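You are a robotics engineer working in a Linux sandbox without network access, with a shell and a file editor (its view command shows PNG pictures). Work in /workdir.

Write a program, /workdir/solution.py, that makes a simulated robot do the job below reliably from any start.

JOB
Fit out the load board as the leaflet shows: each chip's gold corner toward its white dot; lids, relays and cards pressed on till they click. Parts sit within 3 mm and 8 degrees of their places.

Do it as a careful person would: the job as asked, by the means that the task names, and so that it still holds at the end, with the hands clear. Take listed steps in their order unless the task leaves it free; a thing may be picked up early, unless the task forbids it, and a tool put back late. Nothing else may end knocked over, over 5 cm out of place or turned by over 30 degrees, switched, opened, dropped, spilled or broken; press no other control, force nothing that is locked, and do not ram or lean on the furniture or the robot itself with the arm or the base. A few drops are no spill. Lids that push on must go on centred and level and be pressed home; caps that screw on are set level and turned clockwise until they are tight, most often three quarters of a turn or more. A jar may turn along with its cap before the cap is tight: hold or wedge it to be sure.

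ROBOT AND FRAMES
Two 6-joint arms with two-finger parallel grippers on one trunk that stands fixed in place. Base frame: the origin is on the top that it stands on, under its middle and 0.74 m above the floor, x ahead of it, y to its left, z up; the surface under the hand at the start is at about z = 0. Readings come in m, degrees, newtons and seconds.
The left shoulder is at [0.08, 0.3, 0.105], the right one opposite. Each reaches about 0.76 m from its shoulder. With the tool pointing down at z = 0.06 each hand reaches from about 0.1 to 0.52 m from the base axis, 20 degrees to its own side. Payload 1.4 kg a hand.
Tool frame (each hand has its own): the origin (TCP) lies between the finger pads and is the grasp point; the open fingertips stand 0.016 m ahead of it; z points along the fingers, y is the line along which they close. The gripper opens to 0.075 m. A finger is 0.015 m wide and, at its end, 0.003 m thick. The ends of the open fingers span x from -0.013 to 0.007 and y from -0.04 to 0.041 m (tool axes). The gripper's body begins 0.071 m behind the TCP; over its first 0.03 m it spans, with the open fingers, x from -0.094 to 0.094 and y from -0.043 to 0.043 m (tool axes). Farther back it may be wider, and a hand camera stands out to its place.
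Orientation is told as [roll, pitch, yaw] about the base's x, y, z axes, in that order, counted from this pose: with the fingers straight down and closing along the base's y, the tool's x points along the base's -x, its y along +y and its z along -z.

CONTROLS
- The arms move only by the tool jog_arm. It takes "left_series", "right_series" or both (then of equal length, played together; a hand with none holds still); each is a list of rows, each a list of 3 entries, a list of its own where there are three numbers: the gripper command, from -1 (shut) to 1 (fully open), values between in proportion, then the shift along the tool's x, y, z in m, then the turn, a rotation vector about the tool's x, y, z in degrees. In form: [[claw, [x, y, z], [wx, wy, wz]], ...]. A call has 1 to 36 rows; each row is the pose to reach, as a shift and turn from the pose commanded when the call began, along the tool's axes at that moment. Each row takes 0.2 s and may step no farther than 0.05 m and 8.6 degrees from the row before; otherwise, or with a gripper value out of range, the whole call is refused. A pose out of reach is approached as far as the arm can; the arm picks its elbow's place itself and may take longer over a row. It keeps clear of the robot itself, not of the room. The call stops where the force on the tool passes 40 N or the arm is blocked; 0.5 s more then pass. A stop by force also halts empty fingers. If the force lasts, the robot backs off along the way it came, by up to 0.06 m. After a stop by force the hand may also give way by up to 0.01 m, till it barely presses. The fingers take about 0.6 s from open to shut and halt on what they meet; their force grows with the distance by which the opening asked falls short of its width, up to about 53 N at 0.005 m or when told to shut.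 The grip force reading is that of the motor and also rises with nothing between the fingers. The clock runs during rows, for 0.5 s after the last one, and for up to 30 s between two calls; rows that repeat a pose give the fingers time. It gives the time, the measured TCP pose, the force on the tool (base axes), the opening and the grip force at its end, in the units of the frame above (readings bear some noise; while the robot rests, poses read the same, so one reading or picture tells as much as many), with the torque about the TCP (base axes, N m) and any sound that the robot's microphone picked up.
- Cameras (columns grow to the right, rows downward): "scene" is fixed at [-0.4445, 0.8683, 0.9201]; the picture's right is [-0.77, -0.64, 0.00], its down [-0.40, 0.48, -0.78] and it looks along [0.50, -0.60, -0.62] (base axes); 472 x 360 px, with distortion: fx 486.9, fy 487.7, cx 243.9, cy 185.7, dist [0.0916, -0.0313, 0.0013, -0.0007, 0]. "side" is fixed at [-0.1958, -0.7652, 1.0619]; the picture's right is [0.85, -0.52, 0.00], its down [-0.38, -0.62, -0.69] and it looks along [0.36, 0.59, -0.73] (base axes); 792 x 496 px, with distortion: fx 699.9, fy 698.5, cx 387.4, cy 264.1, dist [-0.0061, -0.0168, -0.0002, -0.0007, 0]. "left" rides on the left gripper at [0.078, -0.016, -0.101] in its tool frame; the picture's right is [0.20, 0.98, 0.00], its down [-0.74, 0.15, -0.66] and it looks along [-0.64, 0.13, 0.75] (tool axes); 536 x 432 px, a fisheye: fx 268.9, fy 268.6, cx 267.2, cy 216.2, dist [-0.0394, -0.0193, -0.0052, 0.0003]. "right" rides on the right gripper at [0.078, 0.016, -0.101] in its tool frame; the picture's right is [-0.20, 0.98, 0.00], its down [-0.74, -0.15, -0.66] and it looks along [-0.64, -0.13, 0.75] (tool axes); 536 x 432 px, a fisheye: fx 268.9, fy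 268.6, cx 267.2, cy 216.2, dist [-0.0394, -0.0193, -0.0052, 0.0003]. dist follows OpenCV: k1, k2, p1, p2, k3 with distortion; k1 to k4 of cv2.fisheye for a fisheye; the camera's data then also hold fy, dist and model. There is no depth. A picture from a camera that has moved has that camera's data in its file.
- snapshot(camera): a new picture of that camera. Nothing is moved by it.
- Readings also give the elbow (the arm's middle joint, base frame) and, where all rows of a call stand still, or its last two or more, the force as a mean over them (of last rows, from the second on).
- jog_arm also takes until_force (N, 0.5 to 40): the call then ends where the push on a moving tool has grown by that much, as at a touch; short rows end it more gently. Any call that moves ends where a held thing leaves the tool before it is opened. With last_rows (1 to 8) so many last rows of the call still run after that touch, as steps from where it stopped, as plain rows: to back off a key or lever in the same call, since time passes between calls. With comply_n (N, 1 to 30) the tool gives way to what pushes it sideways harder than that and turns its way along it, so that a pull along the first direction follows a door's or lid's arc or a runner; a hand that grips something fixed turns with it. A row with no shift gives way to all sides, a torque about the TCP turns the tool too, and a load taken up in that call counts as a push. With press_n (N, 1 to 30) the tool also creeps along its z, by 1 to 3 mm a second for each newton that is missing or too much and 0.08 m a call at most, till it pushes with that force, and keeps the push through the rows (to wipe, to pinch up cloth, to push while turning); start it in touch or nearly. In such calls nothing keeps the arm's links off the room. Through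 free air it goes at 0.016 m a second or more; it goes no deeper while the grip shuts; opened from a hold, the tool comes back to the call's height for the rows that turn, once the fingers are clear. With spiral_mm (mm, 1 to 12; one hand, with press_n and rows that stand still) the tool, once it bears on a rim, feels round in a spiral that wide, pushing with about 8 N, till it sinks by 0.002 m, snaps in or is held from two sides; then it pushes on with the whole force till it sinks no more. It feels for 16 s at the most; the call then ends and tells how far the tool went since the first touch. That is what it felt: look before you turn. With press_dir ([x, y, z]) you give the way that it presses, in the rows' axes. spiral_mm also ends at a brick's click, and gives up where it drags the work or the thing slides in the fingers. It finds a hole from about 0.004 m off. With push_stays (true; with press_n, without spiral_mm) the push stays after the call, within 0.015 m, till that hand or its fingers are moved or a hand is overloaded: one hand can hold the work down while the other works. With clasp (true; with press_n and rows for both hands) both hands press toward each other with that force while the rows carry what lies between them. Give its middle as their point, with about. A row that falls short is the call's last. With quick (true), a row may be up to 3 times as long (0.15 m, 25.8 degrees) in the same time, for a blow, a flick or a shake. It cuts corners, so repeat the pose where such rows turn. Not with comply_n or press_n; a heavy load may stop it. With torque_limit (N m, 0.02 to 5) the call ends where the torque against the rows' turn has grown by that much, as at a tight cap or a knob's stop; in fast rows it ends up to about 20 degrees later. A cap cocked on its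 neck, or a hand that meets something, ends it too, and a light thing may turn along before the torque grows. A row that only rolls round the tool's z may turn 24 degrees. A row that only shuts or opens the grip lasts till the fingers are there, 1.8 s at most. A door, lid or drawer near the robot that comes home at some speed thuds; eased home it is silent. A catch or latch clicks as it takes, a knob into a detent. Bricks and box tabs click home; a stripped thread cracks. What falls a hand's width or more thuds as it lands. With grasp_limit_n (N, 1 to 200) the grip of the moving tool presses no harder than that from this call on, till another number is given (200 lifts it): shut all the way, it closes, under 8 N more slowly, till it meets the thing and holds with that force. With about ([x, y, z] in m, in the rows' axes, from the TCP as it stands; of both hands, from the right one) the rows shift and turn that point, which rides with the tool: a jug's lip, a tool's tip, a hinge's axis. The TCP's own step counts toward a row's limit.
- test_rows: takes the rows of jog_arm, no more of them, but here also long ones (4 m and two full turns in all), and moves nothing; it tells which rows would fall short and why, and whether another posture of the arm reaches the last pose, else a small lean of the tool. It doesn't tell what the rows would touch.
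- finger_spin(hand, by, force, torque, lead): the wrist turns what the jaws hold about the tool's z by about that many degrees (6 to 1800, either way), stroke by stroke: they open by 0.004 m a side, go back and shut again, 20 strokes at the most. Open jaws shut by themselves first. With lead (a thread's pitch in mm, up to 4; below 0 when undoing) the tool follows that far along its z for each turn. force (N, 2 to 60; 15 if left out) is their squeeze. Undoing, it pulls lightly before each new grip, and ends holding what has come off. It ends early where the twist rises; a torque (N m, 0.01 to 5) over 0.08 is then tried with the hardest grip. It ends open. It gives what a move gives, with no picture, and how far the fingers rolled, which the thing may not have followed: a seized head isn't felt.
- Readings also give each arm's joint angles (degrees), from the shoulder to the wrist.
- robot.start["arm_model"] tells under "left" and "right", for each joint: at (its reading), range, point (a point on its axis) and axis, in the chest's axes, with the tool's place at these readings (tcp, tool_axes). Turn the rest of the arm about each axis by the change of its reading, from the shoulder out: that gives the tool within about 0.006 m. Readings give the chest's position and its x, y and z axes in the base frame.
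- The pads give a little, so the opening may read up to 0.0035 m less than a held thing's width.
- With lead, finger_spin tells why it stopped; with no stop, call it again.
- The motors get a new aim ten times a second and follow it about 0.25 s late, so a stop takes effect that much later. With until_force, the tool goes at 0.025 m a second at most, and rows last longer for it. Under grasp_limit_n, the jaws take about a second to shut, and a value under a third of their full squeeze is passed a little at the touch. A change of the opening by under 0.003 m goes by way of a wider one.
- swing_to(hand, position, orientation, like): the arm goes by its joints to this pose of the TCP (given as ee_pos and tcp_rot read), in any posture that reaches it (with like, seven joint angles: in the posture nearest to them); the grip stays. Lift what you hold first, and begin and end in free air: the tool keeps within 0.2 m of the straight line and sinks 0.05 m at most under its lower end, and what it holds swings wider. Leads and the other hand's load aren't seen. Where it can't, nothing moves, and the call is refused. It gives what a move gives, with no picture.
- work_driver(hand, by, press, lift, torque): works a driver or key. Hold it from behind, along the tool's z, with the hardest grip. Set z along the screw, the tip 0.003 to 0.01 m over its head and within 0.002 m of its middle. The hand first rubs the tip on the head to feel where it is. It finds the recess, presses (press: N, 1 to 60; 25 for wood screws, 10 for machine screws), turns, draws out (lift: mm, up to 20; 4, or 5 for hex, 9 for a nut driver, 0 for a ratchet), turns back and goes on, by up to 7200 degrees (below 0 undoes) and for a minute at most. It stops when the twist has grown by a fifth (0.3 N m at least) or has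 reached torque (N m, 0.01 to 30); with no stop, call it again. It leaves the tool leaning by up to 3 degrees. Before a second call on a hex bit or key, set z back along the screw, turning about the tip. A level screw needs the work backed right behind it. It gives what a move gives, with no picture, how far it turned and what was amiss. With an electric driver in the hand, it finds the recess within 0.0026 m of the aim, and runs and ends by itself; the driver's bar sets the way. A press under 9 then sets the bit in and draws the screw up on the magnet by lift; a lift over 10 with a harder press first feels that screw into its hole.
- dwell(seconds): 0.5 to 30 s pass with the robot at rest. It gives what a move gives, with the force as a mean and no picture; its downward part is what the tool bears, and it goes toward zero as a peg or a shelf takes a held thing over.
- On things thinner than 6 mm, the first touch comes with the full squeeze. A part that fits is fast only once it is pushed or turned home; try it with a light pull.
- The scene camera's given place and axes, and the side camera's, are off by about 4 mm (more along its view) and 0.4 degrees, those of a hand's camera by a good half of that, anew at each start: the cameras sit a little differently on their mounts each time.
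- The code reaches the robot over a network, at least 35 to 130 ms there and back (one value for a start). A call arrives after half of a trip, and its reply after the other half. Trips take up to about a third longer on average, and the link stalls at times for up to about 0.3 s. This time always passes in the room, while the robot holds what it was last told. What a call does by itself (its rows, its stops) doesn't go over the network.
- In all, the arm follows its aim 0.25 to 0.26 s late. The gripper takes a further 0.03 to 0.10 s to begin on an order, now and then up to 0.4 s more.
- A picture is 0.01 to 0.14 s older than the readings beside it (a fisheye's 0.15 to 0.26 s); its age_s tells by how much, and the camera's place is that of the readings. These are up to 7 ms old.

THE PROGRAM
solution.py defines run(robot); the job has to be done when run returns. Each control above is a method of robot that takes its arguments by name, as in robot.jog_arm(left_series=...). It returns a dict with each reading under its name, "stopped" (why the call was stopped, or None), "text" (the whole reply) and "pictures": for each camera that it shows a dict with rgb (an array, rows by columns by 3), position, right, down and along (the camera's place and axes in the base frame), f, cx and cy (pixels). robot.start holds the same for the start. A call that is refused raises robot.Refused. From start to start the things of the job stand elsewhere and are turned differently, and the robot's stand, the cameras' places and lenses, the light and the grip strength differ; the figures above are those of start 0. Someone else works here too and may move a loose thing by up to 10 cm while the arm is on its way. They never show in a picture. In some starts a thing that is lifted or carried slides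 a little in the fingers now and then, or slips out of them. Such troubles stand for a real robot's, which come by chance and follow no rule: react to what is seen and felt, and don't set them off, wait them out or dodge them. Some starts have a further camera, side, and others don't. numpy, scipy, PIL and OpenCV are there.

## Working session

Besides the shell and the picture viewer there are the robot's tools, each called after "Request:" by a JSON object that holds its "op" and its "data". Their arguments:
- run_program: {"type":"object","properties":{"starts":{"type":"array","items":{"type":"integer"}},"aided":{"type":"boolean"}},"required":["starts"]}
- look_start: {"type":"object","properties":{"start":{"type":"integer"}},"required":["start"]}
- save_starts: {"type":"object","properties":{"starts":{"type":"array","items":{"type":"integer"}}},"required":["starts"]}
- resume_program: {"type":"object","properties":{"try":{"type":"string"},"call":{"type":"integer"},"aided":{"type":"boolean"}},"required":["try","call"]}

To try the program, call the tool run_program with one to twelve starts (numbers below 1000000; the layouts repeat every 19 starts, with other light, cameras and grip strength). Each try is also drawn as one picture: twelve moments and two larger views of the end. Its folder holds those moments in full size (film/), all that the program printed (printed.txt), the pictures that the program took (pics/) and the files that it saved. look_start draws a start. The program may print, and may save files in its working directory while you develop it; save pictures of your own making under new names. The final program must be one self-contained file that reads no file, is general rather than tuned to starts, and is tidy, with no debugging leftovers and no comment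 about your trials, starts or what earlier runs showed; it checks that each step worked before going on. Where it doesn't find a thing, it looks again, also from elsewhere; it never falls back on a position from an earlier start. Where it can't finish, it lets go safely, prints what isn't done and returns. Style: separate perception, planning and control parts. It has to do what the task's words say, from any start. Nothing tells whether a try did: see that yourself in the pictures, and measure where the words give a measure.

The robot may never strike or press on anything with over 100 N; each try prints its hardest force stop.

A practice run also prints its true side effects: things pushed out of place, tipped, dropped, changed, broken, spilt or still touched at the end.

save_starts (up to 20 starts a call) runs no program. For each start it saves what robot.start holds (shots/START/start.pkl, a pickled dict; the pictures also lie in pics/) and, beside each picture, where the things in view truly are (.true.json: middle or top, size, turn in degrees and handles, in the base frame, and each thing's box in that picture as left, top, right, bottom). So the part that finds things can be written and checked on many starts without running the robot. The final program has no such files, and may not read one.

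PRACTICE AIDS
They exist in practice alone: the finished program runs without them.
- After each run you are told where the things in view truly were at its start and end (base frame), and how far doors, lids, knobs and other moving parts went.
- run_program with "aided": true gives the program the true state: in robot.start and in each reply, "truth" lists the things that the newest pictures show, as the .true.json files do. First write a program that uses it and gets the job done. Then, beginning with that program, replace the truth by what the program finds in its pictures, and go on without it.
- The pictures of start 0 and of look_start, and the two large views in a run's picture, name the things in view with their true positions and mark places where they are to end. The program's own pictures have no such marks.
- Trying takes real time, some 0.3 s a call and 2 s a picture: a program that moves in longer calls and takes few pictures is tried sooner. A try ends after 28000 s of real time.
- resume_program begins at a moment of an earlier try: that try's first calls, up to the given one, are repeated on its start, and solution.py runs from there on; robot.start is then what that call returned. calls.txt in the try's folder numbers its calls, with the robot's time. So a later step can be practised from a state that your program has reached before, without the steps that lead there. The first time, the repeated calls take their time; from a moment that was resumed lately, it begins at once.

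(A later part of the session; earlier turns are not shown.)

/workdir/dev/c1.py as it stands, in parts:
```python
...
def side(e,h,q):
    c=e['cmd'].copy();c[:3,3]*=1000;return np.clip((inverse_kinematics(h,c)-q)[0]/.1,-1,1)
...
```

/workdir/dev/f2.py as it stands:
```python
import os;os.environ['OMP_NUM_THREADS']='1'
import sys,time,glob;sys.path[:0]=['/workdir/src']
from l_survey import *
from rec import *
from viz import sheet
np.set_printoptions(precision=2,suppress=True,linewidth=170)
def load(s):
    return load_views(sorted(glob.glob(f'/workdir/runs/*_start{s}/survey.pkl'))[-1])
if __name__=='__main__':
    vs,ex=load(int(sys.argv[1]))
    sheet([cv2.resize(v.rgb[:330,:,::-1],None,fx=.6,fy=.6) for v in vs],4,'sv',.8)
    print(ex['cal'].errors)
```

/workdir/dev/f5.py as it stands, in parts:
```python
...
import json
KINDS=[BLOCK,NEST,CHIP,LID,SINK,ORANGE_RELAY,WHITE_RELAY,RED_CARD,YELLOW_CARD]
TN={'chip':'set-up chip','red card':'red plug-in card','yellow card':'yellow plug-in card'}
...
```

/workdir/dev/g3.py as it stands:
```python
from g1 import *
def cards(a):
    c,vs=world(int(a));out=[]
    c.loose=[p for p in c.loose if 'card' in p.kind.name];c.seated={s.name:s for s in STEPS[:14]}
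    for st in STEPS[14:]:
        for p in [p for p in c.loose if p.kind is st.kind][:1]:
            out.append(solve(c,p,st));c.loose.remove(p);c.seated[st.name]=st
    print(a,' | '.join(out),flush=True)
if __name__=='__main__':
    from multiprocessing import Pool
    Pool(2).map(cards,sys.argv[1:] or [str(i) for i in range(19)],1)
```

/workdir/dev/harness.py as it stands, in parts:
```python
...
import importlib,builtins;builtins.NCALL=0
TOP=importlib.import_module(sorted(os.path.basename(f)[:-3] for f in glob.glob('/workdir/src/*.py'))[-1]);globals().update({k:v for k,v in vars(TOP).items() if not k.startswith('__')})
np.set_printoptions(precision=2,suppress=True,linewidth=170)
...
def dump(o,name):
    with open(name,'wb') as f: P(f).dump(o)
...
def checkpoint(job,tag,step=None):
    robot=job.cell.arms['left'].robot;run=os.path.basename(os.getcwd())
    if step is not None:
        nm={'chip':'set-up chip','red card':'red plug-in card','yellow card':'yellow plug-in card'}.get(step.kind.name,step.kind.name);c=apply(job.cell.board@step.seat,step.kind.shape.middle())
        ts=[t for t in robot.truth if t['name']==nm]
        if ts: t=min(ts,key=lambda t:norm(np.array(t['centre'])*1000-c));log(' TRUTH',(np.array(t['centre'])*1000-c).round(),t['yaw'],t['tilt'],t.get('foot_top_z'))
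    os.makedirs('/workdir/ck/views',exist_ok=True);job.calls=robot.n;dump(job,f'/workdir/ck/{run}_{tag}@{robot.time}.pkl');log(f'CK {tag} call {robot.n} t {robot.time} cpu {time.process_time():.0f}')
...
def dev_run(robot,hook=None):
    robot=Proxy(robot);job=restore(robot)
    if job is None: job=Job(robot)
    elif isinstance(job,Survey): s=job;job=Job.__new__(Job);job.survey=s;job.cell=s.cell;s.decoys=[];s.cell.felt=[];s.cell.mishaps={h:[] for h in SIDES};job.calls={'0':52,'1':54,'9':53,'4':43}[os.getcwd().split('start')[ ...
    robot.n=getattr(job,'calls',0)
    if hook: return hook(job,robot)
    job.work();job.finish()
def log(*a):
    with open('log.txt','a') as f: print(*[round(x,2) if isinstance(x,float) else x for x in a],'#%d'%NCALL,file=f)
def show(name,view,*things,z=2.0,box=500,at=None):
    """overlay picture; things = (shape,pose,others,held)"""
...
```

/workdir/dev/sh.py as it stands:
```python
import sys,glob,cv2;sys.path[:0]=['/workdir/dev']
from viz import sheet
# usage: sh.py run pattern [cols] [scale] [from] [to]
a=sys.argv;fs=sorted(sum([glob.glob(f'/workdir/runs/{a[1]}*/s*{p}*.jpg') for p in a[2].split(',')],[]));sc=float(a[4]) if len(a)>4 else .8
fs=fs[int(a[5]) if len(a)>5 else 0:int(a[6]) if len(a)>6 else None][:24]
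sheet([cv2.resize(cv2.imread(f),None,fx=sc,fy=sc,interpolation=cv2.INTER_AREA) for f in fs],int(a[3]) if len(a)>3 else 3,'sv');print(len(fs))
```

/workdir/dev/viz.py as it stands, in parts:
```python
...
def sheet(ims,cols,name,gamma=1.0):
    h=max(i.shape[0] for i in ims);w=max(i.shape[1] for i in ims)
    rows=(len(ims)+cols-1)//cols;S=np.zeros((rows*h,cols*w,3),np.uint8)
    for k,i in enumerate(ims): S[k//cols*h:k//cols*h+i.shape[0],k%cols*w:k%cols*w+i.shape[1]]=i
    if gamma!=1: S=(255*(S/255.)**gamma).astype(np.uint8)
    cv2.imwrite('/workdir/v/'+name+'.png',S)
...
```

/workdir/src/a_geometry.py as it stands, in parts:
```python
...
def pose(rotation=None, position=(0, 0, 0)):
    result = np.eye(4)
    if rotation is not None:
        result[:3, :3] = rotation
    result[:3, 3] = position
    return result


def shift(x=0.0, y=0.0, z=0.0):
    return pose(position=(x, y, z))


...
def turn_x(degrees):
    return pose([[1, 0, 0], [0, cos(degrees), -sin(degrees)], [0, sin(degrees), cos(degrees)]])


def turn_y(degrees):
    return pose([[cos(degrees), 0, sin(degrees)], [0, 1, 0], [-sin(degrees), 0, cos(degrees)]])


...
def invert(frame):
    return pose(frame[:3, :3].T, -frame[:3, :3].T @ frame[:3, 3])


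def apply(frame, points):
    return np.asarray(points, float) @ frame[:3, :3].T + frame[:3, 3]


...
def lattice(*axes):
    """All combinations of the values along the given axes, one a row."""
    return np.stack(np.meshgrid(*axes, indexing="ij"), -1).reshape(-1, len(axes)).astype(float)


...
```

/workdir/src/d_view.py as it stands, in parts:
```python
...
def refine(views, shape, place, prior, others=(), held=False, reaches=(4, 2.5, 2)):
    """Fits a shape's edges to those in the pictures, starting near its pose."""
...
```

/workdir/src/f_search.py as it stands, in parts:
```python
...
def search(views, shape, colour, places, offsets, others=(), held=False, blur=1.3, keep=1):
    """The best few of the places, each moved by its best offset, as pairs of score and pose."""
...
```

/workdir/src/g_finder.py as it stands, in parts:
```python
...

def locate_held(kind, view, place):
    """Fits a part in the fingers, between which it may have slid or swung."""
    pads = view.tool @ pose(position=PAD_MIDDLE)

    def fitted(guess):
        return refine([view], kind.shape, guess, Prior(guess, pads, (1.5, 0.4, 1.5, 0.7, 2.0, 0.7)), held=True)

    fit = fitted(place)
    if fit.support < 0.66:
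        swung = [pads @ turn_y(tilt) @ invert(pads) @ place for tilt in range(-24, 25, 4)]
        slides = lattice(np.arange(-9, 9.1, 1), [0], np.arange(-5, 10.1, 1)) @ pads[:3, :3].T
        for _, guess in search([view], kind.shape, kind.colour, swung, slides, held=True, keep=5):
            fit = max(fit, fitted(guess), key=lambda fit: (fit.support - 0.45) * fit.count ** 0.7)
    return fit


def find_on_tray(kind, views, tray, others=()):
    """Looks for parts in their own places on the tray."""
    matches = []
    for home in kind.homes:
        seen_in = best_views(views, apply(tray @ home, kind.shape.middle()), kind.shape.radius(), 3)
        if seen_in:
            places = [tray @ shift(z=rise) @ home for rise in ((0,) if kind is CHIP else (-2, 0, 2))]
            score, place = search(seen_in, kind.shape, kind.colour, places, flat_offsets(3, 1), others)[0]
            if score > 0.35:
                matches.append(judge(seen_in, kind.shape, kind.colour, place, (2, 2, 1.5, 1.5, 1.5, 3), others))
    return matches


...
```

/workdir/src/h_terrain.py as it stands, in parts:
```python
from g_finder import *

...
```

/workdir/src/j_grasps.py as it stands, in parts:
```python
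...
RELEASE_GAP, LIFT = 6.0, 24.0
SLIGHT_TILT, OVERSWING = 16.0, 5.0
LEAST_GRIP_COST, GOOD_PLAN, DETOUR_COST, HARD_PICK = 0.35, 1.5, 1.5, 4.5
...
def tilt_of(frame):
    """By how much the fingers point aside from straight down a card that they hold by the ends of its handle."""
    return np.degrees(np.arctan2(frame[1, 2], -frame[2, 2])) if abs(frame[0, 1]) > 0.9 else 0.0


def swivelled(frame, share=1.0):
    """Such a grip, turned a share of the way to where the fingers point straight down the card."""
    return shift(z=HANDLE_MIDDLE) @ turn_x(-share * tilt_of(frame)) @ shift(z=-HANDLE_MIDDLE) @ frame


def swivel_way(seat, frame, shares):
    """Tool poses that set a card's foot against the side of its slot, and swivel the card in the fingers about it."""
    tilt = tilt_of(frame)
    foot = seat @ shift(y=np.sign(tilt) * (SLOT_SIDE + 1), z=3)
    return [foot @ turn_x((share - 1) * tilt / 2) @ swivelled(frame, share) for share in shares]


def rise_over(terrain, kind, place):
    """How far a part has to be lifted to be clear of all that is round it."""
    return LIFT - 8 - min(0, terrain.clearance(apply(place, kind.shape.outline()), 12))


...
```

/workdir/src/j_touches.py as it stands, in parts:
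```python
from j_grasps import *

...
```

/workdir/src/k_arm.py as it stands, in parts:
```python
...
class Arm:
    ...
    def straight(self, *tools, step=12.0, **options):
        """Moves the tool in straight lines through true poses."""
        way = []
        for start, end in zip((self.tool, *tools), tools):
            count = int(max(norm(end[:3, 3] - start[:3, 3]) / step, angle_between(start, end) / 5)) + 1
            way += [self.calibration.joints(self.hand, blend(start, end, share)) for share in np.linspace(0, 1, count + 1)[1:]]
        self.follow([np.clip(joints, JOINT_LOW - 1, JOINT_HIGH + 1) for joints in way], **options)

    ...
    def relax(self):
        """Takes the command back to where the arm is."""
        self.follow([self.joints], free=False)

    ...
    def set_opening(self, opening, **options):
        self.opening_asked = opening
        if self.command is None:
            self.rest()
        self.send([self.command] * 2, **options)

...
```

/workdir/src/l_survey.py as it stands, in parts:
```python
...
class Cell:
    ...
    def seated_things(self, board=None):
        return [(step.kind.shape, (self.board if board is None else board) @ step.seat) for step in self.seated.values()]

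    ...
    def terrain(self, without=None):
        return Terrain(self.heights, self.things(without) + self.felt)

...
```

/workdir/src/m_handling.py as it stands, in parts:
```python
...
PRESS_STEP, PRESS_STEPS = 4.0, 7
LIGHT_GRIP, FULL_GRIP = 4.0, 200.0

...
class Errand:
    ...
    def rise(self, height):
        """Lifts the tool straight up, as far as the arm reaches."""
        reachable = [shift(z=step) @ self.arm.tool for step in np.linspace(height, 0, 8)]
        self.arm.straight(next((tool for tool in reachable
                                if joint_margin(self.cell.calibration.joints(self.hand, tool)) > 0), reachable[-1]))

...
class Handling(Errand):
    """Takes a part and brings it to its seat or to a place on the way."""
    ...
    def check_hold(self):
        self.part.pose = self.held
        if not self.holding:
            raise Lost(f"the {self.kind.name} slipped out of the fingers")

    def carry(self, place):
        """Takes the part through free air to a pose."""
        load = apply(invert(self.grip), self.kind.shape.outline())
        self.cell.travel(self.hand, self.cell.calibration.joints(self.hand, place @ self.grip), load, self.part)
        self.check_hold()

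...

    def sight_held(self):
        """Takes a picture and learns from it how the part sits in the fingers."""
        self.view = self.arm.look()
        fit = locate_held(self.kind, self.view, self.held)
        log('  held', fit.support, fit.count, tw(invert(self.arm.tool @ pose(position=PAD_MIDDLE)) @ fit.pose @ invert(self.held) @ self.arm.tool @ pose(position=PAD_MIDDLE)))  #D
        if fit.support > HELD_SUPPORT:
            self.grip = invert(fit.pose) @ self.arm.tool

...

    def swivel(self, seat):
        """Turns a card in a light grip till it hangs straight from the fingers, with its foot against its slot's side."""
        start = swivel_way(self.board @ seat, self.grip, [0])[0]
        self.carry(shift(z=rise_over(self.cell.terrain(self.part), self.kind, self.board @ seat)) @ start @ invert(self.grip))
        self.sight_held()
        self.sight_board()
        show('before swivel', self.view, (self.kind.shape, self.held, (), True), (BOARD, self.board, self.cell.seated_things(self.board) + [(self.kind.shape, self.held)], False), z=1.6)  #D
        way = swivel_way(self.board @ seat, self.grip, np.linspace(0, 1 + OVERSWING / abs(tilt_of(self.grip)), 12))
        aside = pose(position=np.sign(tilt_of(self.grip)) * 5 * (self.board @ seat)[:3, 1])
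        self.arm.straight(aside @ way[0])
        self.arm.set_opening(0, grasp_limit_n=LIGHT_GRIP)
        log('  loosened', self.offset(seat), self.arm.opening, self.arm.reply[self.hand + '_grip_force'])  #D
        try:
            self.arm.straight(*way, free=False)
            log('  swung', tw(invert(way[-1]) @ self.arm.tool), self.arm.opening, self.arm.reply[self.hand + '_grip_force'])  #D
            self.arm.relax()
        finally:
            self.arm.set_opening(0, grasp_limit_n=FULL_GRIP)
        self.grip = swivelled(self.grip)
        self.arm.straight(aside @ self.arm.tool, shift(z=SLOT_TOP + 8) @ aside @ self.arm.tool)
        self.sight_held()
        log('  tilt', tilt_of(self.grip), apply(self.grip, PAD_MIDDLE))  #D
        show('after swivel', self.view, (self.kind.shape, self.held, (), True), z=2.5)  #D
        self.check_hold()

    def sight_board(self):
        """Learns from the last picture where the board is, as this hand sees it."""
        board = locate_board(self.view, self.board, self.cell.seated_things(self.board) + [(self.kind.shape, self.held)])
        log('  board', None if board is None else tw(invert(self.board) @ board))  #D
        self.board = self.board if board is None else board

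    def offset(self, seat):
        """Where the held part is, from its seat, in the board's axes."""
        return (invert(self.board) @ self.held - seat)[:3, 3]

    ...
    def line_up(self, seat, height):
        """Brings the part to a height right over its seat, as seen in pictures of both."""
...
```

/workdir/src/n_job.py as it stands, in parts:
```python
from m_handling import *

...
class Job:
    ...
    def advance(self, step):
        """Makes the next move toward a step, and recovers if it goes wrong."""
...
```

```bash
cd /workdir; sed -i 's/RED_CARD,YELLOW_CARD/*CARDS/' dev/f5.py; ls sv | head -3; ls dev/sv 2>/dev/null | head -3; time python dev/g3.py 2>&1 | sort -n | tail -30
```

```text
0.pkl
1.pkl
10.pkl
                         ~~~~^^^^^^^^^^^
                    ~~~~^^^^^^^^^^^^^^^
           ~~~~~~~~~~~~~~~~~~~~~~~~~~~~~~~~~~~~~~~~~~~~~~~~~~~~~~~^^
          ~~~~~~~~~~^^^^^^^^^^^^^^^
         ~~~~~^^^^^^^^
    Pool(2).map(cards,sys.argv[1:] or [str(i) for i in range(19)],1)
    c,vs=world(int(a));out=[]
    raise self._value
    result = (True, func(*args, **kwds))
    return list(map(*args))
    return self._map_async(func, iterable, mapstar, chunksize).get()
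    vs,ex=load_views(f'sv/{s}.pkl');cal=ex['cal'];su,known=pickle.load(open(f'sv/su{s}.pkl','rb'));tr,found=pickle.load(open(f'sv/found{s}.pkl','rb'))
    vs,extra=pickle.load(open(name,'rb'))
    ~~~~~~~~~~~^^^^^^^^^^^^^^^^^^^^^^^^^^^^^^^^^^^^^^^^^^^^^^^^^^^^^
  File "/workdir/dev/g1.py", line 4, in world
  File "/workdir/dev/g3.py", line 11, in <module>
  File "/workdir/dev/g3.py", line 3, in cards
  File "/workdir/dev/rec.py", line 8, in load_views
"""
"""
FileNotFoundError: [Errno 2] No such file or directory: 'sv/0.pkl'
FileNotFoundError: [Errno 2] No such file or directory: 'sv/0.pkl'
The above exception was the direct cause of the following exception:
Traceback (most recent call last):
Traceback (most recent call last):
multiprocessing.pool.RemoteTraceback: ls: cannot access 'sv': No such file or directory

real	0m0.964s
user	0m0.718s
sys	0m0.170s
```

```bash
cd /workdir/dev; time python g3.py 2>&1 | sort -n | tail -30
```

```text
0 car DRAGr2.0(0,[ 0. 95.]) l3.2(36/45,g16)[12s] | car l2.2(6/75,g16)
1 car r1.3(7/7,g16) l1.7(0/82,g16)[3s] | car r1.6(6/75,g16)
2 car DRAGr2.8(14,[-82.  47.]) r0.7(0/0,g16) r1.8(7/75,g16)[8s] | car r2.0(7/90,g16)
3 car r1.8(7/7,g16) l1.9(7/90,g16)[8s] | car r0.8(1/0,g16) l1.8(7/75,g16)[3s]
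4 car l3.6(7/90,g16) | car l2.2(28/52,g16)
5 car DRAGl1.3(0,[-56. -33.]) l3.3(9/90,g16)[44s] | car l2.0(23/22,g16) l1.8(7/75,g16)[3s]
6 car l1.7(0/82,g16) | car DRAGr1.1(0,[18. 30.]) r0.8(7/0,g16) l1.8(7/75,g16)[19s]
7 car l1.6(6/75,g16) | car r2.8(6/90,g6)
8 car r2.6(7/90,g16) | car r1.8(7/90,g16)
9 car l1.7(6/75,g16) | car DRAGr1.6(14,[-56. -33.]) r1.0(5/7,g16) l1.7(0/82,g16)[12s]
10 car l2.0(7/90,g16) | car l4.2(37/37,g16) l1.8(7/75,g16)[3s]
11 car r0.7(0/0,g16) l1.7(0/82,g16)[3s] | car r1.0(6/7,g16) r1.7(0/82,g16)[3s]
12 car l4.5(1/82,g10)[15s] | car l5.1(37/37,g16) l1.8(7/75,g16)[5s]
13 car r0.8(1/0,g16) l1.9(0/82,g16)[4s] | car r1.6(5/75,g16)
14 car DRAGl3.1(0,[-35.   0.]) l8.7(29/45,g16) l2.3(0/0,g16) l2.3(0/0,g16) l2.3(0/0,g16)[115s] | car l1.8(12/67,g16)
15 car l2.2(14/67,g16) | car l2.2(1/82,g16)
16 car l0.7(8/7,g16) | car l3.2(1/82,g16)
17 car l1.6(7/75,g16) | car l1.8(14/67,g16)
18 car r1.0(1/0,g16) l1.7(0/82,g16) | car r0.9(16/7,g16) r1.7(0/82,g16)
real	3m17.428s
user	4m46.151s
sys	0m4.476s
```

```bash
cd /workdir; cat > solution.py <<'E'
import sys;sys.path[:0]=['/workdir/dev']
from harness import *
def hook(job,robot):
    for st in STEPS[14:]:
        for i in range(3):
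            if st.name not in job.cell.seated: job.advance(st)
        checkpoint(job,'x',st)
def run(robot): dev_run(robot,hook)
E
```

```text
(no output)
```

Request:
{"op": "resume_program", "data": {"try": "014_start1", "call": 54, "aided": true}}

```text
start 1: the program ran to its end; ended at 459 s after 188 calls; force stops 0; side effects: none; picture: runs/025_start1/film.png
truly, at the start (base frame, m): contact block middle [0.285, 0.311, 0.009], turned 99.0 degrees; chip nest middle [0.142, 0.125, 0.007], turned -151.0 degrees; set-up chip middle [0.297, -0.258, 0.025], turned -90.0 degrees; heat sink middle [0.392, -0.121, 0.014], turned -3.0 degrees; contact block middle [0.187, 0.321, 0.009], turned 45.0 degrees; chip nest middle [0.39, 0.371, 0.007], turned 82.0 degrees; set-up chip middle [0.297, -0.306, 0.025], turned 0.0 degrees; heat sink middle [0.161, -0.345, 0.014], turned 141.0 degrees; socket lid middle [0.412, 0.022, 0.005], turned -71.0 degrees; socket lid middle [0.305, 0.207, 0.005], turned 162.0 degrees; orange relay middle [0.538, -0.315, 0.015], turned 60.0 degrees; white relay middle [0.181, -0.27, 0.015], turned -87.0 degrees; orange relay middle [0.089, -0.112, 0.015], turned -18.0 degrees; orange relay middle [0.262, -0.403, 0.015], turned 134.0 degrees; red plug-in card middle [0.352, -0.412, 0.004], turned -17.0 degrees; yellow plug-in card middle [0.149, -0.114, 0.004], turned 75.0 degrees
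truly, at the end (base frame, m): contact block middle [0.285, 0.311, 0.009], turned 99.0 degrees; chip nest middle [0.142, 0.125, 0.007], turned -151.0 degrees; set-up chip middle [0.297, -0.258, 0.025], turned -90.0 degrees; heat sink middle [0.392, -0.121, 0.014], turned -3.0 degrees; contact block middle [0.187, 0.321, 0.009], turned 45.0 degrees; chip nest middle [0.39, 0.371, 0.007], turned 82.0 degrees; set-up chip middle [0.297, -0.306, 0.025], turned 0.0 degrees; heat sink middle [0.161, -0.345, 0.014], turned 141.0 degrees; socket lid middle [0.412, 0.022, 0.005], turned -71.0 degrees; socket lid middle [0.305, 0.207, 0.005], turned 162.0 degrees; orange relay middle [0.538, -0.315, 0.015], turned 60.0 degrees; white relay middle [0.181, -0.27, 0.015], turned -87.0 degrees; orange relay middle [0.089, -0.112, 0.015], turned -18.0 degrees; orange relay middle [0.262, -0.403, 0.015], turned 134.0 degrees; red plug-in card middle [0.171, -0.02, 0.004], turned 0.0 degrees; yellow plug-in card middle [0.27, -0.124, 0.028], turned -60.0 degrees
```

```bash
cd /workdir; d=$(ls -d runs/* | tail -1); echo $d; cut -c1-170 $d/log.txt | head -150
```

```text
runs/025_start1
restored 014_start1_survey@117.5.pkl 0.5 #0
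red card in J1 at [ 353. -411.    5.] right 0.7 ('stage [149. -20.   1.]', 0, 0, 56, 72) #0
 inspect 2.63 [ 0.38  0.92  0.49  0.69 -0.02 -0.57] #57
 down [-0.66  0.4   0.67  0.15 -0.   -0.06] #60
 closed 55.0 [-1.04  0.52  0.66  0.15 -0.1  -0.06] #61
  held 0.91 308 [ 0.5  -0.07 -0.4  -0.03  0.05  0.14] #64
 set down [-0.15  2.47 -0.81  0.18  0.34  0.48] [-1.14 -0.15  2.34] #66
red card in J1 at [171. -20.   4.] left 1.7 ('final', 0, 82, 56, 72) #69
 inspect 2.64 [-0.06  1.81 -0.33  1.3   0.48  0.47] #73
 down [-0.06  0.4   0.32 -0.22  0.21 -0.15] #76
 closed 54.9 [-0.05  0.19  0.13 -0.31  0.31 -0.35] #77
  held 0.8 298 [-0.47 -0.06 -0.39 -0.03  0.99 -0.03] #80
  board fit 0.86 603 #80
  board [-0.92  0.48 -0.61 -0.03 -0.01 -0.22] #80
  loosened [ -1.6  -11.17   3.17] 55.4 6.0 #82
  swung [-6.16  1.66 -0.48 -0.13 -1.6  -0.12] 55.9 3.9 #83
  held 0.71 239 [ 1.75  0.05 -0.88  0.17  0.06  0.18] #87
  tilt -0.06 [ 0.02 -5.79 41.23] #87
  held 0.74 239 [ 0.25  0.01 -0.45  0.13 -0.22  0.15] #89
  board fit 0.88 762 #89
  board [ 0.32 -0.05  0.51 -0.02  0.26  0.19] #89
  now [ 0.13  0.09 13.65] 0.29 #90
  held 0.72 246 [ 0.05  0.05 -0.07  0.25  0.    0.2 ] #91
  board fit 0.86 682 #91
  board [ 0.27  0.61 -0.29  0.1  -0.08  0.04] #91
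  now [ 0.12  0.53 13.06] 0.45 #92
  now [-0.12  0.07 13.03] 0.3 #93
  in [-1.08 -0.14 12.45] 10.0 [3.7, -3.6, 11.6] #94
  pushed [-1.15  0.12 12.06] [1.9, -3.0, 13.2] #95
  spiral [-0.99  0.99 13.09] [0.3, 0.4, 0.7] #97
  held 0.72 246 [ 0.08  0.05 -0.15  0.23  0.06 -0.02] #99
  board fit 0.9 650 #99
  board [-0.21 -0.12  0.24 -0.04  0.14 -0.06] #99
  now [-0.18 -1.4  13.03] 0.14 #100
  now [ 0.43 -0.89 13.15] 0.14 #101
  now [ 0.16 -0.3  12.95] 0.12 #102
  held 0.73 246 [ 0.09 -0.01 -0.05  0.01 -0.    0.13] #103
  board fit 0.85 683 #103
  board [-0.08 -0.65 -0.43  0.06 -0.15 -0.09] #103
  now [-0.56  0.21 13.35] 0.23 #104
  now [-0.12  0.16 13.63] 0.12 #105
  in [-0.9  -0.23 12.96] 10.0 [4.0, -3.6, 11.2] #106
  pushed [-1.16 -0.11 12.55] [2.4, -2.1, 14.9] #107
  spiral [-1.31  2.16 13.36] [0.4, -0.3, 1.9] #109
  held 0.74 246 [-0.16  0.02  0.23  0.04  0.16 -0.01] #111
  board fit 0.87 710 #111
  board [ 0.3   0.13  0.94 -0.16  0.04  0.13] #111
  now [ 1.11 -0.41 12.49] 0.18 #112
  now [-1.08 -0.69 12.54] 0.3 #113
  now [-0.49  1.48 12.39] 0.25 #114
  held 0.75 246 [ 0.07  0.01 -0.19  0.05 -0.05 -0.07] #115
  board fit 0.85 679 #115
  board [ 0.26  0.31 -0.99  0.13 -0.07  0.02] #115
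  now [-0.9   0.71 13.74] 0.2 #116
  now [-0.55  1.05 13.22] 0.28 #117
  now [-0.96  0.83 13.32] 0.21 #118
  in [-1.01  1.02 12.88] 10.0 [2.5, -3.2, 11.5] #119
  pushed [-1.74  0.66 12.68] [1.1, -1.3, 14.8] #120
  spiral [-3.23  6.61  2.47] [0.7, 0.2, 0.3] #122
  home [-2.47  5.74  1.12] [-2.3, 3.0, 1.7] #123
   press [289.05  85.19  66.32] [-1.1, 1.2, 6.5] False #124
   press [288.85  84.8   66.  ] [-1.9, 1.9, 9.5] False #125
   press [288.8   84.76  65.6 ] [0.6, -0.8, 15.6] False #126
   press [288.63  84.18  65.3 ] [-0.5, 0.5, 17.9] False #127
   press [288.96  83.6   64.79] [-0.7, -1.6, 22.5] False #128
   press [289.17  81.54  63.06] [-1.8, -0.3, 23.2] False #129
   press [289.34  79.25  59.97] [-0.6, -0.6, 25.7] False #130
  released [-1.26 -2.12 -4.1 ] False #133
 top press left 0.0 #134
  board fit 0.84 1034 #137
   press [290.28  85.26  69.08] [-0.6, 1.3, 2.1] False #142
   press [292.2   86.49  61.6 ] [0.0, 0.2, 1.5] False #143
   press [294.12  86.79  53.66] [-0.6, 0.1, 1.3] False #144
   press [295.15  89.22  47.18] [1.1, -0.9, 2.9] False #145
   press [295.16  89.24  46.4 ] [-1.7, 2.7, 5.4] False #146
   press [295.83  89.49  46.12] [0.3, 0.0, 9.6] False #147
   press [295.86  89.42  45.62] [-1.2, 0.7, 13.5] False #148
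 top press left 0.0 #150
  board fit 0.84 1043 #153
   press [289.54  83.92  68.53] [-0.2, 0.4, 1.6] False #158
   press [291.21  85.89  62.45] [0.5, -1.1, 2.2] False #159
   press [292.24  87.04  52.83] [0.1, -0.8, 1.0] False #160
   press [293.45  88.76  47.75] [-0.6, 0.8, 0.9] False #161
   press [293.96  89.06  46.28] [-0.2, 0.0, 5.3] False #162
   press [294.14  89.14  45.79] [-1.3, 0.6, 9.0] False #163
   press [294.5   89.66  45.61] [-2.1, 1.5, 13.6] False #164
  board fit 0.83 924 #167
 SEAT red card in J1 0.57 [ 0.64  1.09  0.73 -0.57  0.08  0.02] #167
  board fit 0.88 1102 #173
 SEAT red card in J1 1.68 [-2.05 -6.98 -1.14 -9.96 -0.51  0.11] #173
  board fit 0.83 890 #173
 SEAT red card in J1 1.83 [-1.3  -4.58 -3.48 -7.4   1.71  1.71] #173
TROUBLE Lost('the red card does not sit in its seat') #173
 find red card [] #176
 find red card [(np.float64(2.36), [291.0, 82.0, 29.0], np.float64(-0.45))] #184
red card in J1 at [291.  82.  29.] right 2.2 ('stage [149. -20.   1.]', 19, 15, 56, 72) #184
 inspect 2.15 [-1.02  1.02 -2.16  0.25 -0.44  0.17] #189
 down [-0.28 -0.09 -1.07 -0.07  0.11  0.04] #192
 closed 55.1 [-0.02 -0.28 -0.96  0.01  0.11 -0.01] #193
  held 0.84 222 [ 0.64 -0.13 -0.28  0.01 -0.91  0.22] #196
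 set down [ 0.27  1.32 -0.06 -0.37  0.17  0.02] [-0.23  0.27  1.3 ] #199
 TRUTH [-122. -101.  -18.] -5.0 85 [0.013, 0.03] #202
CK x call 202 t 394.7 cpu 18 #202
yellow card in J2 at [ 151. -114.    4.] right 1.7 ('final', 0, 82, 56, 72) #202
 inspect 2.69 [ 0.92  1.24  0.14  0.64 -0.58 -0.28] #205
 down [-1.    0.3  -1.05 -0.15 -0.08 -0.04] #208
 closed 54.8 [-0.49  0.27 -1.36  0.15 -0.17 -0.14] #209
  held 0.79 299 [-0.19 -0.08 -0.36 -0.02  1.08  0.09] #212
  board fit 0.87 611 #212
  board [-0.32  0.11 -0.65 -0.34 -0.   -0.05] #212
  loosened [-3.86 12.22  4.56] 55.5 6.0 #214
  swung [-1.67  0.81 -0.66 -0.67 -0.17 -0.16] 55.5 6.1 #215
  held 0.91 119 [  0.88  -0.    -1.41  -0.16 -25.28   0.33] #219
  tilt 25.28 [ 0.08 -5.08 41.95] #219
  held 0.93 118 [-0.23  0.    0.49  0.18 -0.07 -0.21] #221
  board fit 0.65 519 #221
  board [-1.13 -1.4   0.43 -0.12  0.24 -0.02] #221
  loosened [ -1.96 -11.74   3.59] 55.7 6.1 #223
  swung [-1.51  1.44 -0.35 -0.8  -0.05  0.25] 55.7 5.7 #224
  held 0.64 136 [ -4.9    0.     7.22   0.07 -24.35  -0.18] #228
  tilt 24.35 [ 0.09 -2.77 53.19] #228
  held 0.77 121 [ 1.33 -0.   -1.4   0.03 -0.25 -0.1 ] #230
  board fit 0.65 453 #230
  board [ 0.12 -0.5   0.56  0.    0.1   0.08] #230
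TROUBLE Stopped('the part has turned in the fingers') #230
TROUBLE again Stopped('no clear way') #232
TROUBLE again Stopped('no clear way') #234
TROUBLE again Stopped('no clear way') #236
yellow card in J2 at [ 288. -132.   63.] right 0.7 ('final', 7, 8, 10.5, 26.5) #236
 inspect 1.56 [ 15.68  -8.37   6.8   63.58 -67.74 -65.07] #239
yellow card in J2 at [ 295. -123.   47.] right 1.8 ('final', 7, 82, 56, 72) #239
 inspect 2.35 [  8.72 -46.16  -6.13  -7.33 -57.77 -10.6 ] #242
 TRUTH [-22.   9. -11.] -60.0 91 [0.013, 0.043] #242
CK x call 242 t 459.2 cpu 34 #242
```

```bash
cd /workdir; python dev/sh.py 025 'swivel,seat_red' 4 0.9 0 3; ls runs/025_start1/*.jpg | sed 's/.*\///' | tr '\n' ' '; python - <<'E'
import sys,glob,cv2;sys.path[:0]=['/workdir/dev']
from viz import sheet
fs=sorted(glob.glob('/workdir/runs/025_start1/s*swivel*.jpg'))
sheet([cv2.imread(f) for f in fs],3,'sv')
E
```

```text
3
s001_inspect_red_card.jpg s002_stage_red_card.jpg s003_inspect_red_card.jpg s004_before_swivel.jpg s005_after_swivel.jpg s006_seat_red_card.jpg s007_seat_red_card.jpg s008_seat_red_card.jpg s009_seat_red_card.jpg s010_seat_red_card.jpg s011_seat_red_card.jpg s012_done_red_card.jpg s013_done_red_card.jpg s014_done_red_card.jpg s015_inspect_red_card.jpg s016_stage_red_card.jpg s017_inspect_yellow_card.jpg s018_before_swivel.jpg s019_after_swivel.jpg s020_before_swivel.jpg s021_after_swivel.jpg s022_seat_yellow_card.jpg s023_inspect_yellow_card.jpg s024_inspect_yellow_card.jpg 
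```

View /workdir/v/sv.png

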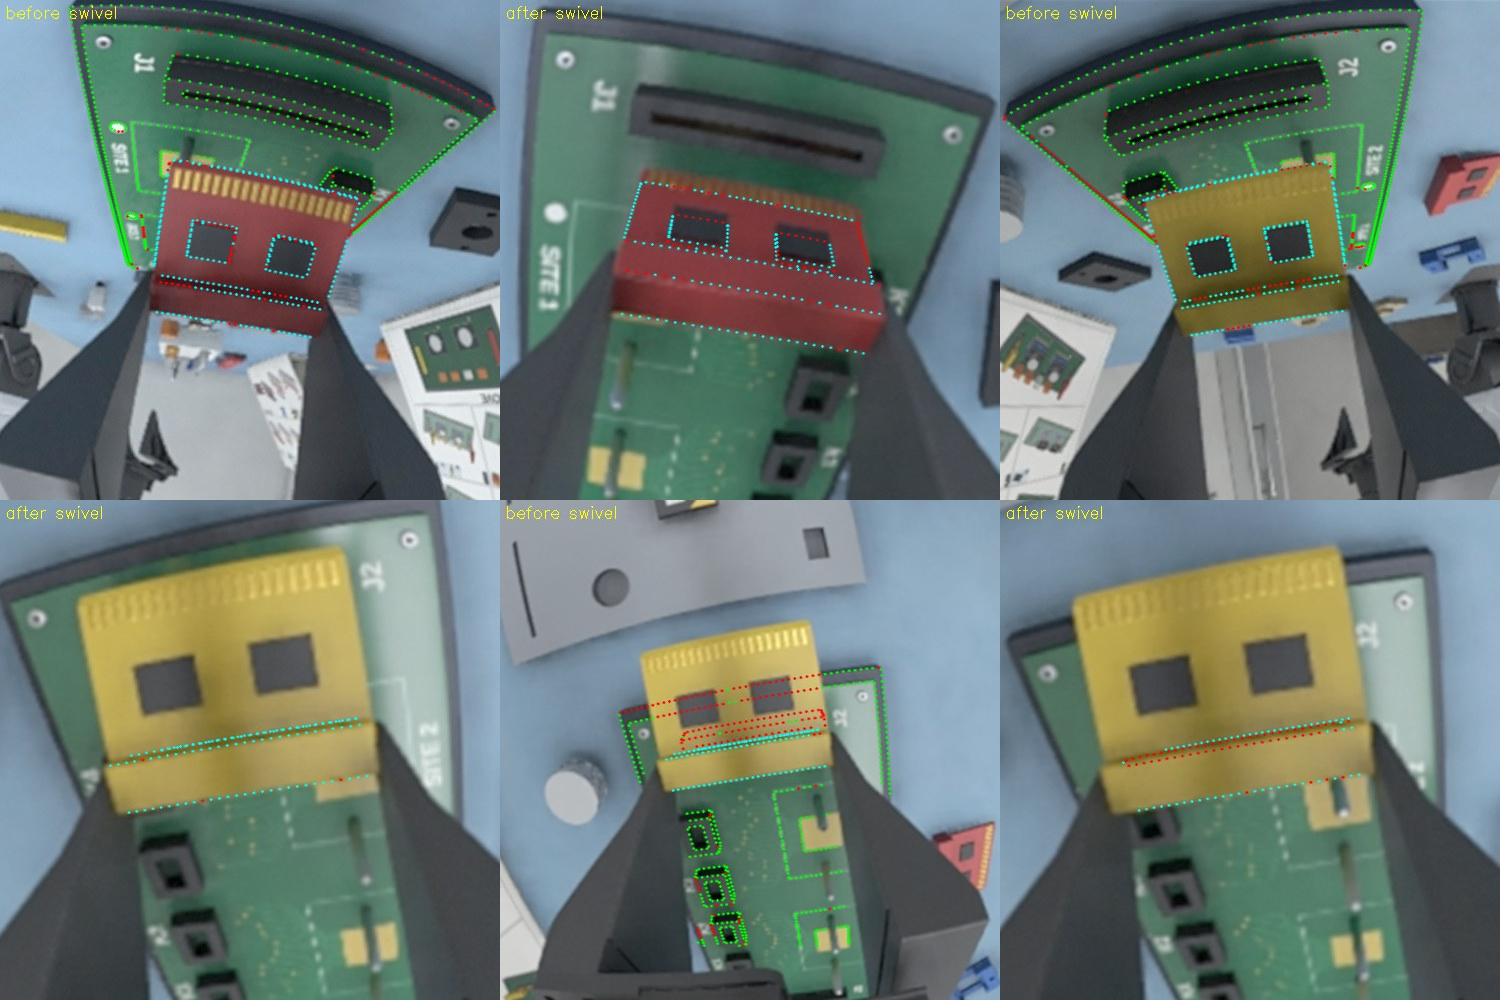

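```bash
cd /workdir; awk '($1>=77 && $1<=87)||($1>=209 && $1<=219)' runs/025_start1/trace.txt | cut -c1-260; cat src/f_search.py
```

```text
77 167.4 jog l 2  [59.8, 25.5, 0.0, 98.1, 58.6, 86.8, 62.9] P [190, -20, 21] F [-1.8, 2.7, -0.8] M [-0.02, 0.0, -0.04] w 54.9
78 168.6 jog l 3  [59.6, 24.2, 0.0, 95.2, 63.2, 86.7, 62.6] P [190, -18, 41] F [-1.0, 0.3, -2.2] M [-0.01, -0.02, 0.03] w 54.9
79 174.0 jog l 23  [35.0, -1.6, 0.0, 120.1, 35.5, 55.6, -44.6] P [290, 56, 86] F [-2.8, 1.7, -0.4] M [-0.02, 0.02, -0.02] w 54.9
80 snap 
81 175.6 jog l 4  [35.8, 0.8, 0.0, 124.0, 29.1, 55.5, -43.9] P [288, 51, 59] F [0.5, 1.7, 2.4] M [-0.04, 0.08, -0.11] w 54.9
82 176.6 jog l 2 {'grasp_limit_n': 4.0} [35.6, 0.8, 0.0, 124.1, 29.1, 55.4, -44.0] P [288, 51, 59] F [0.1, 1.2, 3.4] M [0.01, 0.07, -0.01] w 55.4
83 179.8 jog l 13  [48.9, 21.0, 0.0, 92.3, 68.3, 88.5, -39.1] P [290, 72, 70] F [-1.3, 2.6, -1.0] M [-0.13, 0.02, 0.03] w 55.9
84 180.7 jog l 2  [48.9, 21.1, 0.0, 92.3, 68.2, 88.4, -39.1] P [290, 72, 69] F [-1.4, 2.0, -0.2] M [-0.03, -0.01, 0.03] w 55.9
85 181.7 jog l 2 {'grasp_limit_n': 200.0} [48.9, 21.1, 0.0, 92.3, 68.1, 88.4, -39.1] P [290, 72, 69] F [0.5, 0.5, 1.4] M [-0.02, -0.01, 0.02] w 54.9
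86 183.1 jog l 4  [49.5, 21.4, 0.0, 87.4, 73.1, 88.4, -38.5] P [288, 67, 89] F [-1.7, 2.2, -2.0] M [-0.02, 0.01, -0.03] w 54.9
87 snap 
209 407.7 jog r 2  [67.0, 4.6, 0.0, 124.5, 50.8, 89.0, -7.6] P [151, -93, 20] F [2.7, 1.7, 0.6] M [-0.03, 0.04, 0.04] w 54.8
210 408.8 jog r 3  [66.9, 2.6, 0.0, 120.6, 56.9, 88.8, -7.7] P [151, -93, 45] F [0.4, -0.2, -2.2] M [0.01, 0.0, -0.01] w 54.8
211 412.4 jog r 14  [26.6, -7.2, 0.0, 124.4, 41.2, 52.1, -54.9] P [288, -103, 87] F [0.0, 0.0, 1.4] M [-0.06, 0.03, -0.04] w 54.8
212 snap 
213 414.0 jog r 4  [27.8, -5.4, 0.0, 128.8, 34.2, 52.3, -53.1] P [286, -97, 63] F [-0.4, -2.3, 2.9] M [0.02, 0.04, 0.1] w 54.8
214 415.4 jog r 2 {'grasp_limit_n': 4.0} [27.8, -5.3, 0.0, 128.8, 34.3, 52.4, -53.3] P [286, -97, 62] F [-1.7, -1.9, 2.3] M [0.05, 0.02, 0.04] w 55.5
215 418.6 jog r 13  [44.2, 13.3, 0.0, 102.4, 66.7, 90.1, -45.3] P [288, -122, 71] F [-0.9, -0.7, -0.5] M [0.07, -0.04, 0.05] w 55.5
216 419.6 jog r 2  [44.3, 13.3, 0.0, 102.3, 66.9, 90.0, -44.7] P [286, -122, 71] F [-2.4, -2.6, -0.4] M [0.02, 0.0, 0.0] w 55.5
217 420.6 jog r 2 {'grasp_limit_n': 200.0} [44.3, 13.3, 0.0, 102.3, 66.9, 90.0, -44.7] P [286, -122, 71] F [-0.7, -1.8, -0.3] M [-0.02, 0.0, -0.01] w 54.8
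218 421.9 jog r 4  [45.2, 13.8, 0.0, 97.2, 71.8, 90.0, -43.6] P [286, -116, 92] F [-0.2, -0.1, -1.3] M [0.0, -0.01, -0.01] w 54.8
219 snap 
from e_calibration import *


# ======================================================================================================================
# Perception: colours, and the search for a shape of a given colour
# ======================================================================================================================

TABLE_RGB = np.array([100.0, 126.0, 155.0])

# Ranges of log(B / R), log(G * G / (R * B)) and brightness, in a picture balanced so that the table shows as above.
COLOURS = {
    "table": ((0.31, 0.66), (-0.14, 0.20), (0.42, 1.6)),
    "green": ((-0.10, 0.95), (0.22, 3.0), (0.2, 1.6)),
    "tan": ((-0.64, -0.06), (-0.18, 0.38), (0.5, 2.0)),
    "blue": ((0.70, 3.0), (-0.55, 0.12), (0.3, 2.0)),
    "black": ((-0.25, 0.38), (-0.35, 0.22), (-1.0, 0.55)),
    "white": ((-0.18, 0.27), (-0.22, 0.14), (0.5, 3.0)),
    "grey": ((0.02, 0.31), (-0.22, 0.10), (0.42, 1.3)),
    "orange": ((-3.0, -0.62), (-0.48, 0.42), (0.3, 3.0)),
    "yellow": ((-3.0, -0.45), (0.42, 3.0), (0.4, 3.0)),
    "gold": ((-3.0, -0.35), (-0.55, 3.0), (0.5, 3.0)),
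    "red": ((-3.0, -0.25), (-3.0, -0.50), (0.3, 3.0)),
}
COLOUR_SOFTNESS = (0.10, 0.12, 0.12)


def table_colour(view):
    """The colour that the table has in this picture, or None if too little of it shows."""
    spots = lattice(np.arange(-450, 451, 15), np.arange(-450, 451, 15), [0]) + (*view.eye[:2], 0)
    colours = lookup(view.rgb, view.project(spots[view.shows(spots)])) + 4.0
    blueness = np.log(colours[:, 2] / colours[:, 0])
    bluish = (blueness > 0.22) & (blueness < 0.8) & (colours[:, 2] > 1.05 * colours[:, 1]) & (colours[:, 2] > 70)
    return np.median(colours[bluish], 0) if bluish.sum() > 60 else None


def likeness(view, colour, rgb):
    """How well pixels of the view go with a named colour, from 0 to 1."""
    balanced = (rgb + np.float32(4)) * (TABLE_RGB / view.table_colour).astype(np.float32)
    red, green, blue = np.moveaxis(np.log(balanced), -1, 0)
    measures = (blue - red, 2 * green - red - blue, balanced.max(-1) / np.float32(TABLE_RGB.max()))
    return np.max([np.prod([np.clip(np.minimum(measure - low, high - measure) / softness + 0.5, 0, 1)
                            for measure, (low, high), softness in zip(measures, COLOURS[name], COLOUR_SOFTNESS)], 0)
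                   for name in colour.split(" or ")], 0)


def evidence(view, colour, middle, radius, blur):
    """Colour likeness and gradient tensor in a window round a point, and the window's corner."""
    half = int(1.15 * radius / view.pixel_size(middle)) + 10
    corner = np.clip(view.project(middle).astype(int) - half, 0, np.array(view.rgb.shape[1::-1]) - 8)
    window = view.rgb[corner[1]:corner[1] + 2 * half, corner[0]:corner[0] + 2 * half]
    smooth = cv2.GaussianBlur(window.astype(np.float32), (0, 0), 0.6 * blur)
    across, down = cv2.Sobel(smooth, -1, 1, 0) / 8, cv2.Sobel(smooth, -1, 0, 1) / 8
    tensor = np.dstack([(across * across).mean(2), (across * down).mean(2), (down * down).mean(2)])
    return cv2.GaussianBlur(likeness(view, colour, smooth), (0, 0), 0.5 * blur), tensor, corner


def match_scores(view, shape, colour, places, offsets, others=(), held=False, blur=1.3):
    """How well the shape fits the picture at each place, moved by each offset, and how much of it is in sight."""
    middle = apply(places[0], shape.middle())
    moves = (view.project(middle + offsets) - view.project(middle))[:, None]
    like, tensor, corner = evidence(view, colour, middle, shape.radius() + norm(offsets).max() + 6, blur)
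    scores, counts = np.zeros((len(places), len(offsets))), np.zeros(len(places))
    for index, place in enumerate(places):
        points, tangents, _ = visible_edges(view, shape, place, others, held)
        if len(points) < 12:
            continue
        points, tangents = points[::1 + len(points) // 130], tangents[::1 + len(points) // 130]
        eye = apply(invert(place), view.eye)
        aside = unit(np.cross(tangents, points - eye)) * 1.4 * blur * view.pixel_size(middle)
        ahead, behind = (shape.blocks(eye, points + side * aside, np.inf, 0.0) for side in (1, -1))
        outline = ahead != behind
        if outline.sum() < 6:
            continue
        inward = (aside * np.where(ahead, 1, -1)[:, None])[outline]
        inside, outside = (lookup(like, view.project(apply(place, points[outline] + side * inward)) - corner + moves)
                           for side in (1, -1))
        pixels, normals = image_normals(view, place, points, tangents)
        xx, xy, yy = np.moveaxis(lookup(tensor, pixels - corner + moves), -1, 0)
        across = np.maximum(0, xx * normals[:, 0] ** 2 + 2 * xy * normals.prod(1) + yy * normals[:, 1] ** 2)
        across, along = np.sqrt(across), np.sqrt(np.maximum(0, xx + yy - across))
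        sharpness = (np.maximum(0, across - along) / (across + 2)).mean(1)
        scores[index] = inside.mean(1) - 0.7 * outside.mean(1) + sharpness
        counts[index] = len(points)
    return scores, counts


def search(views, shape, colour, places, offsets, others=(), held=False, blur=1.3, keep=1):
    """The best few of the places, each moved by its best offset, as pairs of score and pose."""
    scores, counts = zip(*[match_scores(view, shape, colour, places, offsets, others, held, blur) for view in views])
    shares = np.minimum(np.array(counts), 40)[..., None]
    scores = (np.array(scores) * shares).sum(0) / np.maximum(shares.sum(0), 20)
    return [(scores[index].max(), pose(position=offsets[scores[index].argmax()]) @ places[index])
            for index in np.argsort(-scores.max(1))[:keep]]


def flat_offsets(reach, step):
    offsets = lattice(np.arange(-reach, reach + 0.01, step), np.arange(-reach, reach + 0.01, step), [0])
    return offsets[norm(offsets) <= 1.1 * reach]


def turned_about(place, point, turn):
    """The pose turned, in the world's axes, about a point."""
    return pose(position=point) @ turn @ pose(position=-np.asarray(point)) @ place
```

```bash
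cd /workdir; cat > dev/ed.py <<'E'
def sub(f,a,b,n=1):
    f='/workdir/src/'+f+'.py';s=open(f).read(); assert s.count(a)>=1,(f,a); assert n==0 or s.count(a)==1,('many',f,a); open(f,'w').write(s.replace(a,b))
def between(f,a,b,new):
    f='/workdir/src/'+f+'.py';s=open(f).read(); assert s.count(a)==1,(f,a,s.count(a)); i=s.index(a);j=s.index(b,i+len(a)) if b else len(s); open(f,'w').write(s[:i]+new+s[j:])
E
cat >> dev/harness.py <<'E'
def keep(name,o):
    os.makedirs('/workdir/ck/keep',exist_ok=True);dump(o,f'/workdir/ck/keep/{os.path.basename(os.getcwd())}_{NCALL:04d}_{name}.pkl')
def truth(robot,kind):
    nm={'chip':'set-up chip','red card':'red plug-in card','yellow card':'yellow plug-in card'}.get(kind.name,kind.name)
    return [([round(1000*x) for x in t['centre']],t['yaw'],t['tilt']) for t in robot.truth if t['name']==nm]
builtins.keep=keep;builtins.truth=truth
E
cd dev; python - <<'E'
from ed import *
between('j_grasps','def swivel_way(','def rise_over(','''def swivel_way(seat, frame, shares):
    """Tool poses that lean a card's foot into the corner beside its slot, and swivel the card in the fingers about it."""
    tilt = tilt_of(frame)
    return [seat @ shift(y=np.sign(tilt) * SLOT_SIDE) @ turn_x((share - 1) * tilt / 2) @ swivelled(frame, share)
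            for share in shares]


''')
sub('j_grasps','SLIGHT_TILT, OVERSWING = 16.0, 5.0','SLIGHT_TILT = 16.0')
between('m_handling','    def swivel(self, seat):','    def sight_board(self):','''    def swivel(self, seat):
        """Turns a card in a light grip till it hangs straight from the fingers, with its foot against its slot's side."""
        start = swivel_way(self.board @ seat, self.grip, [0])[0]
        self.carry(shift(z=rise_over(self.cell.terrain(self.part), self.kind, self.board @ seat)) @ start @ invert(self.grip))
        self.sight_held()
        self.sight_board()
        show('before swivel', self.view, (self.kind.shape, self.held, (), True), (BOARD, self.board, self.cell.seated_things(self.board) + [(self.kind.shape, self.held)], False), z=1.6)  #D
        shares, away = np.linspace(0, 1, 12), np.sign(tilt_of(self.grip)) * (self.board @ seat)[:3, 1]
        way = swivel_way(self.board @ seat, self.grip, shares)
        self.arm.straight(pose(position=5 * away - 2 * DOWN) @ way[0])
        self.arm.set_opening(0, grasp_limit_n=LIGHT_GRIP)
        log('  loosened', self.offset(seat), self.arm.opening, self.arm.reply[self.hand + '_grip_force'])  #D
        try:
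            self.arm.straight(*[pose(position=-4 * away + (7 - 10 * share) * DOWN) @ tool for tool, share in zip(way, shares)],
                              free=False)
            log('  swung', (self.arm.tool - way[-1])[:3, 3], self.arm.opening, self.arm.reply[self.hand + '_grip_force'])  #D
            self.arm.relax()
        finally:
            self.arm.set_opening(0, grasp_limit_n=FULL_GRIP)
        grips = [swivelled(self.grip, share) for share in np.arange(1 + 20 / abs(tilt_of(self.grip)), 0, -0.05)]
        self.grip = swivelled(self.grip)
        self.arm.straight(pose(position=5 * away - 4 * DOWN) @ self.arm.tool, pose(position=5 * away - 20 * DOWN) @ self.arm.tool)
        self.sight_held(grips)
        log('  tilt', tilt_of(self.grip), apply(self.grip, PAD_MIDDLE), 'true', truth(self.arm.robot, self.kind))  #D
        show('after swivel', self.view, (self.kind.shape, self.held, (), True), z=2.5)  #D
        self.check_hold()

''')
sub('m_handling','def sight_held(self):','def sight_held(self, grips=()):')
sub('m_handling','''        fit = locate_held(self.kind, self.view, self.held)
''','''        keep('held', (self.kind, self.view, self.held))  #D
        fit = locate_held(self.kind, self.view, self.held, [self.arm.tool @ invert(grip) for grip in grips])
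''')
between('g_finder','def locate_held(','def find_on_tray(','''def locate_held(kind, view, place, guesses=()):
    """Fits a part in the fingers, between which it may have slid or swung, or lie near one of further guesses."""
    pads = view.tool @ pose(position=PAD_MIDDLE)

    def fitted(guess):
        return refine([view], kind.shape, guess, Prior(guess, pads, (1.5, 0.4, 1.5, 0.7, 2.0, 0.7)), held=True)

    def best(fit, places, reach, count):
        slides = lattice(np.arange(-reach, reach + 0.1), [0], np.arange(-0.6 * reach, reach + 1.1)) @ pads[:3, :3].T
        fits = [fitted(guess) for _, guess in search([view], kind.shape, kind.colour, places, slides, held=True, keep=count)]
        return max(fit, *fits, key=lambda fit: (fit.support - 0.45) * fit.count ** 0.7)

    fit = fitted(place)
    if guesses:
        fit = best(fit, guesses, 4, len(guesses))
    if fit.support < 0.7:
        fit = best(fit, [pads @ turn_y(tilt) @ invert(pads) @ fit.pose for tilt in range(-24, 25, 4)], 9, 6)
    return fit


''')
sub('m_handling','LIGHT_GRIP, FULL_GRIP = 4.0','LIGHT_GRIP, FULL_GRIP = 2.5')
E
cat > ../solution.py <<'E'
import sys;sys.path[:0]=['/workdir/dev']
from harness import *
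orig=Handling.enter
def enter(self,seat,entry):
    for i in range(3):
        t=self.arm.reply['time'];r=orig(self,seat,entry);log('ENTER',r,self.arm.reply['time']-t)
        if i==2: return r
        self.sight_held();show('in card',self.view,(self.kind.shape,self.held,(),True),z=3);log(truth(self.arm.robot,self.kind))
        self.arm.relax();self.rise(entry+6-self.offset(seat)[2]);self.line_up(seat,entry+3)
Handling.enter=enter
def hook(job,robot):
    for st in STEPS[14:]:
        for i in range(2):
            if st.name not in job.cell.seated: job.advance(st)
        checkpoint(job,'x',st)
def run(robot): dev_run(robot,hook)
E
```

```text
(no output)
```

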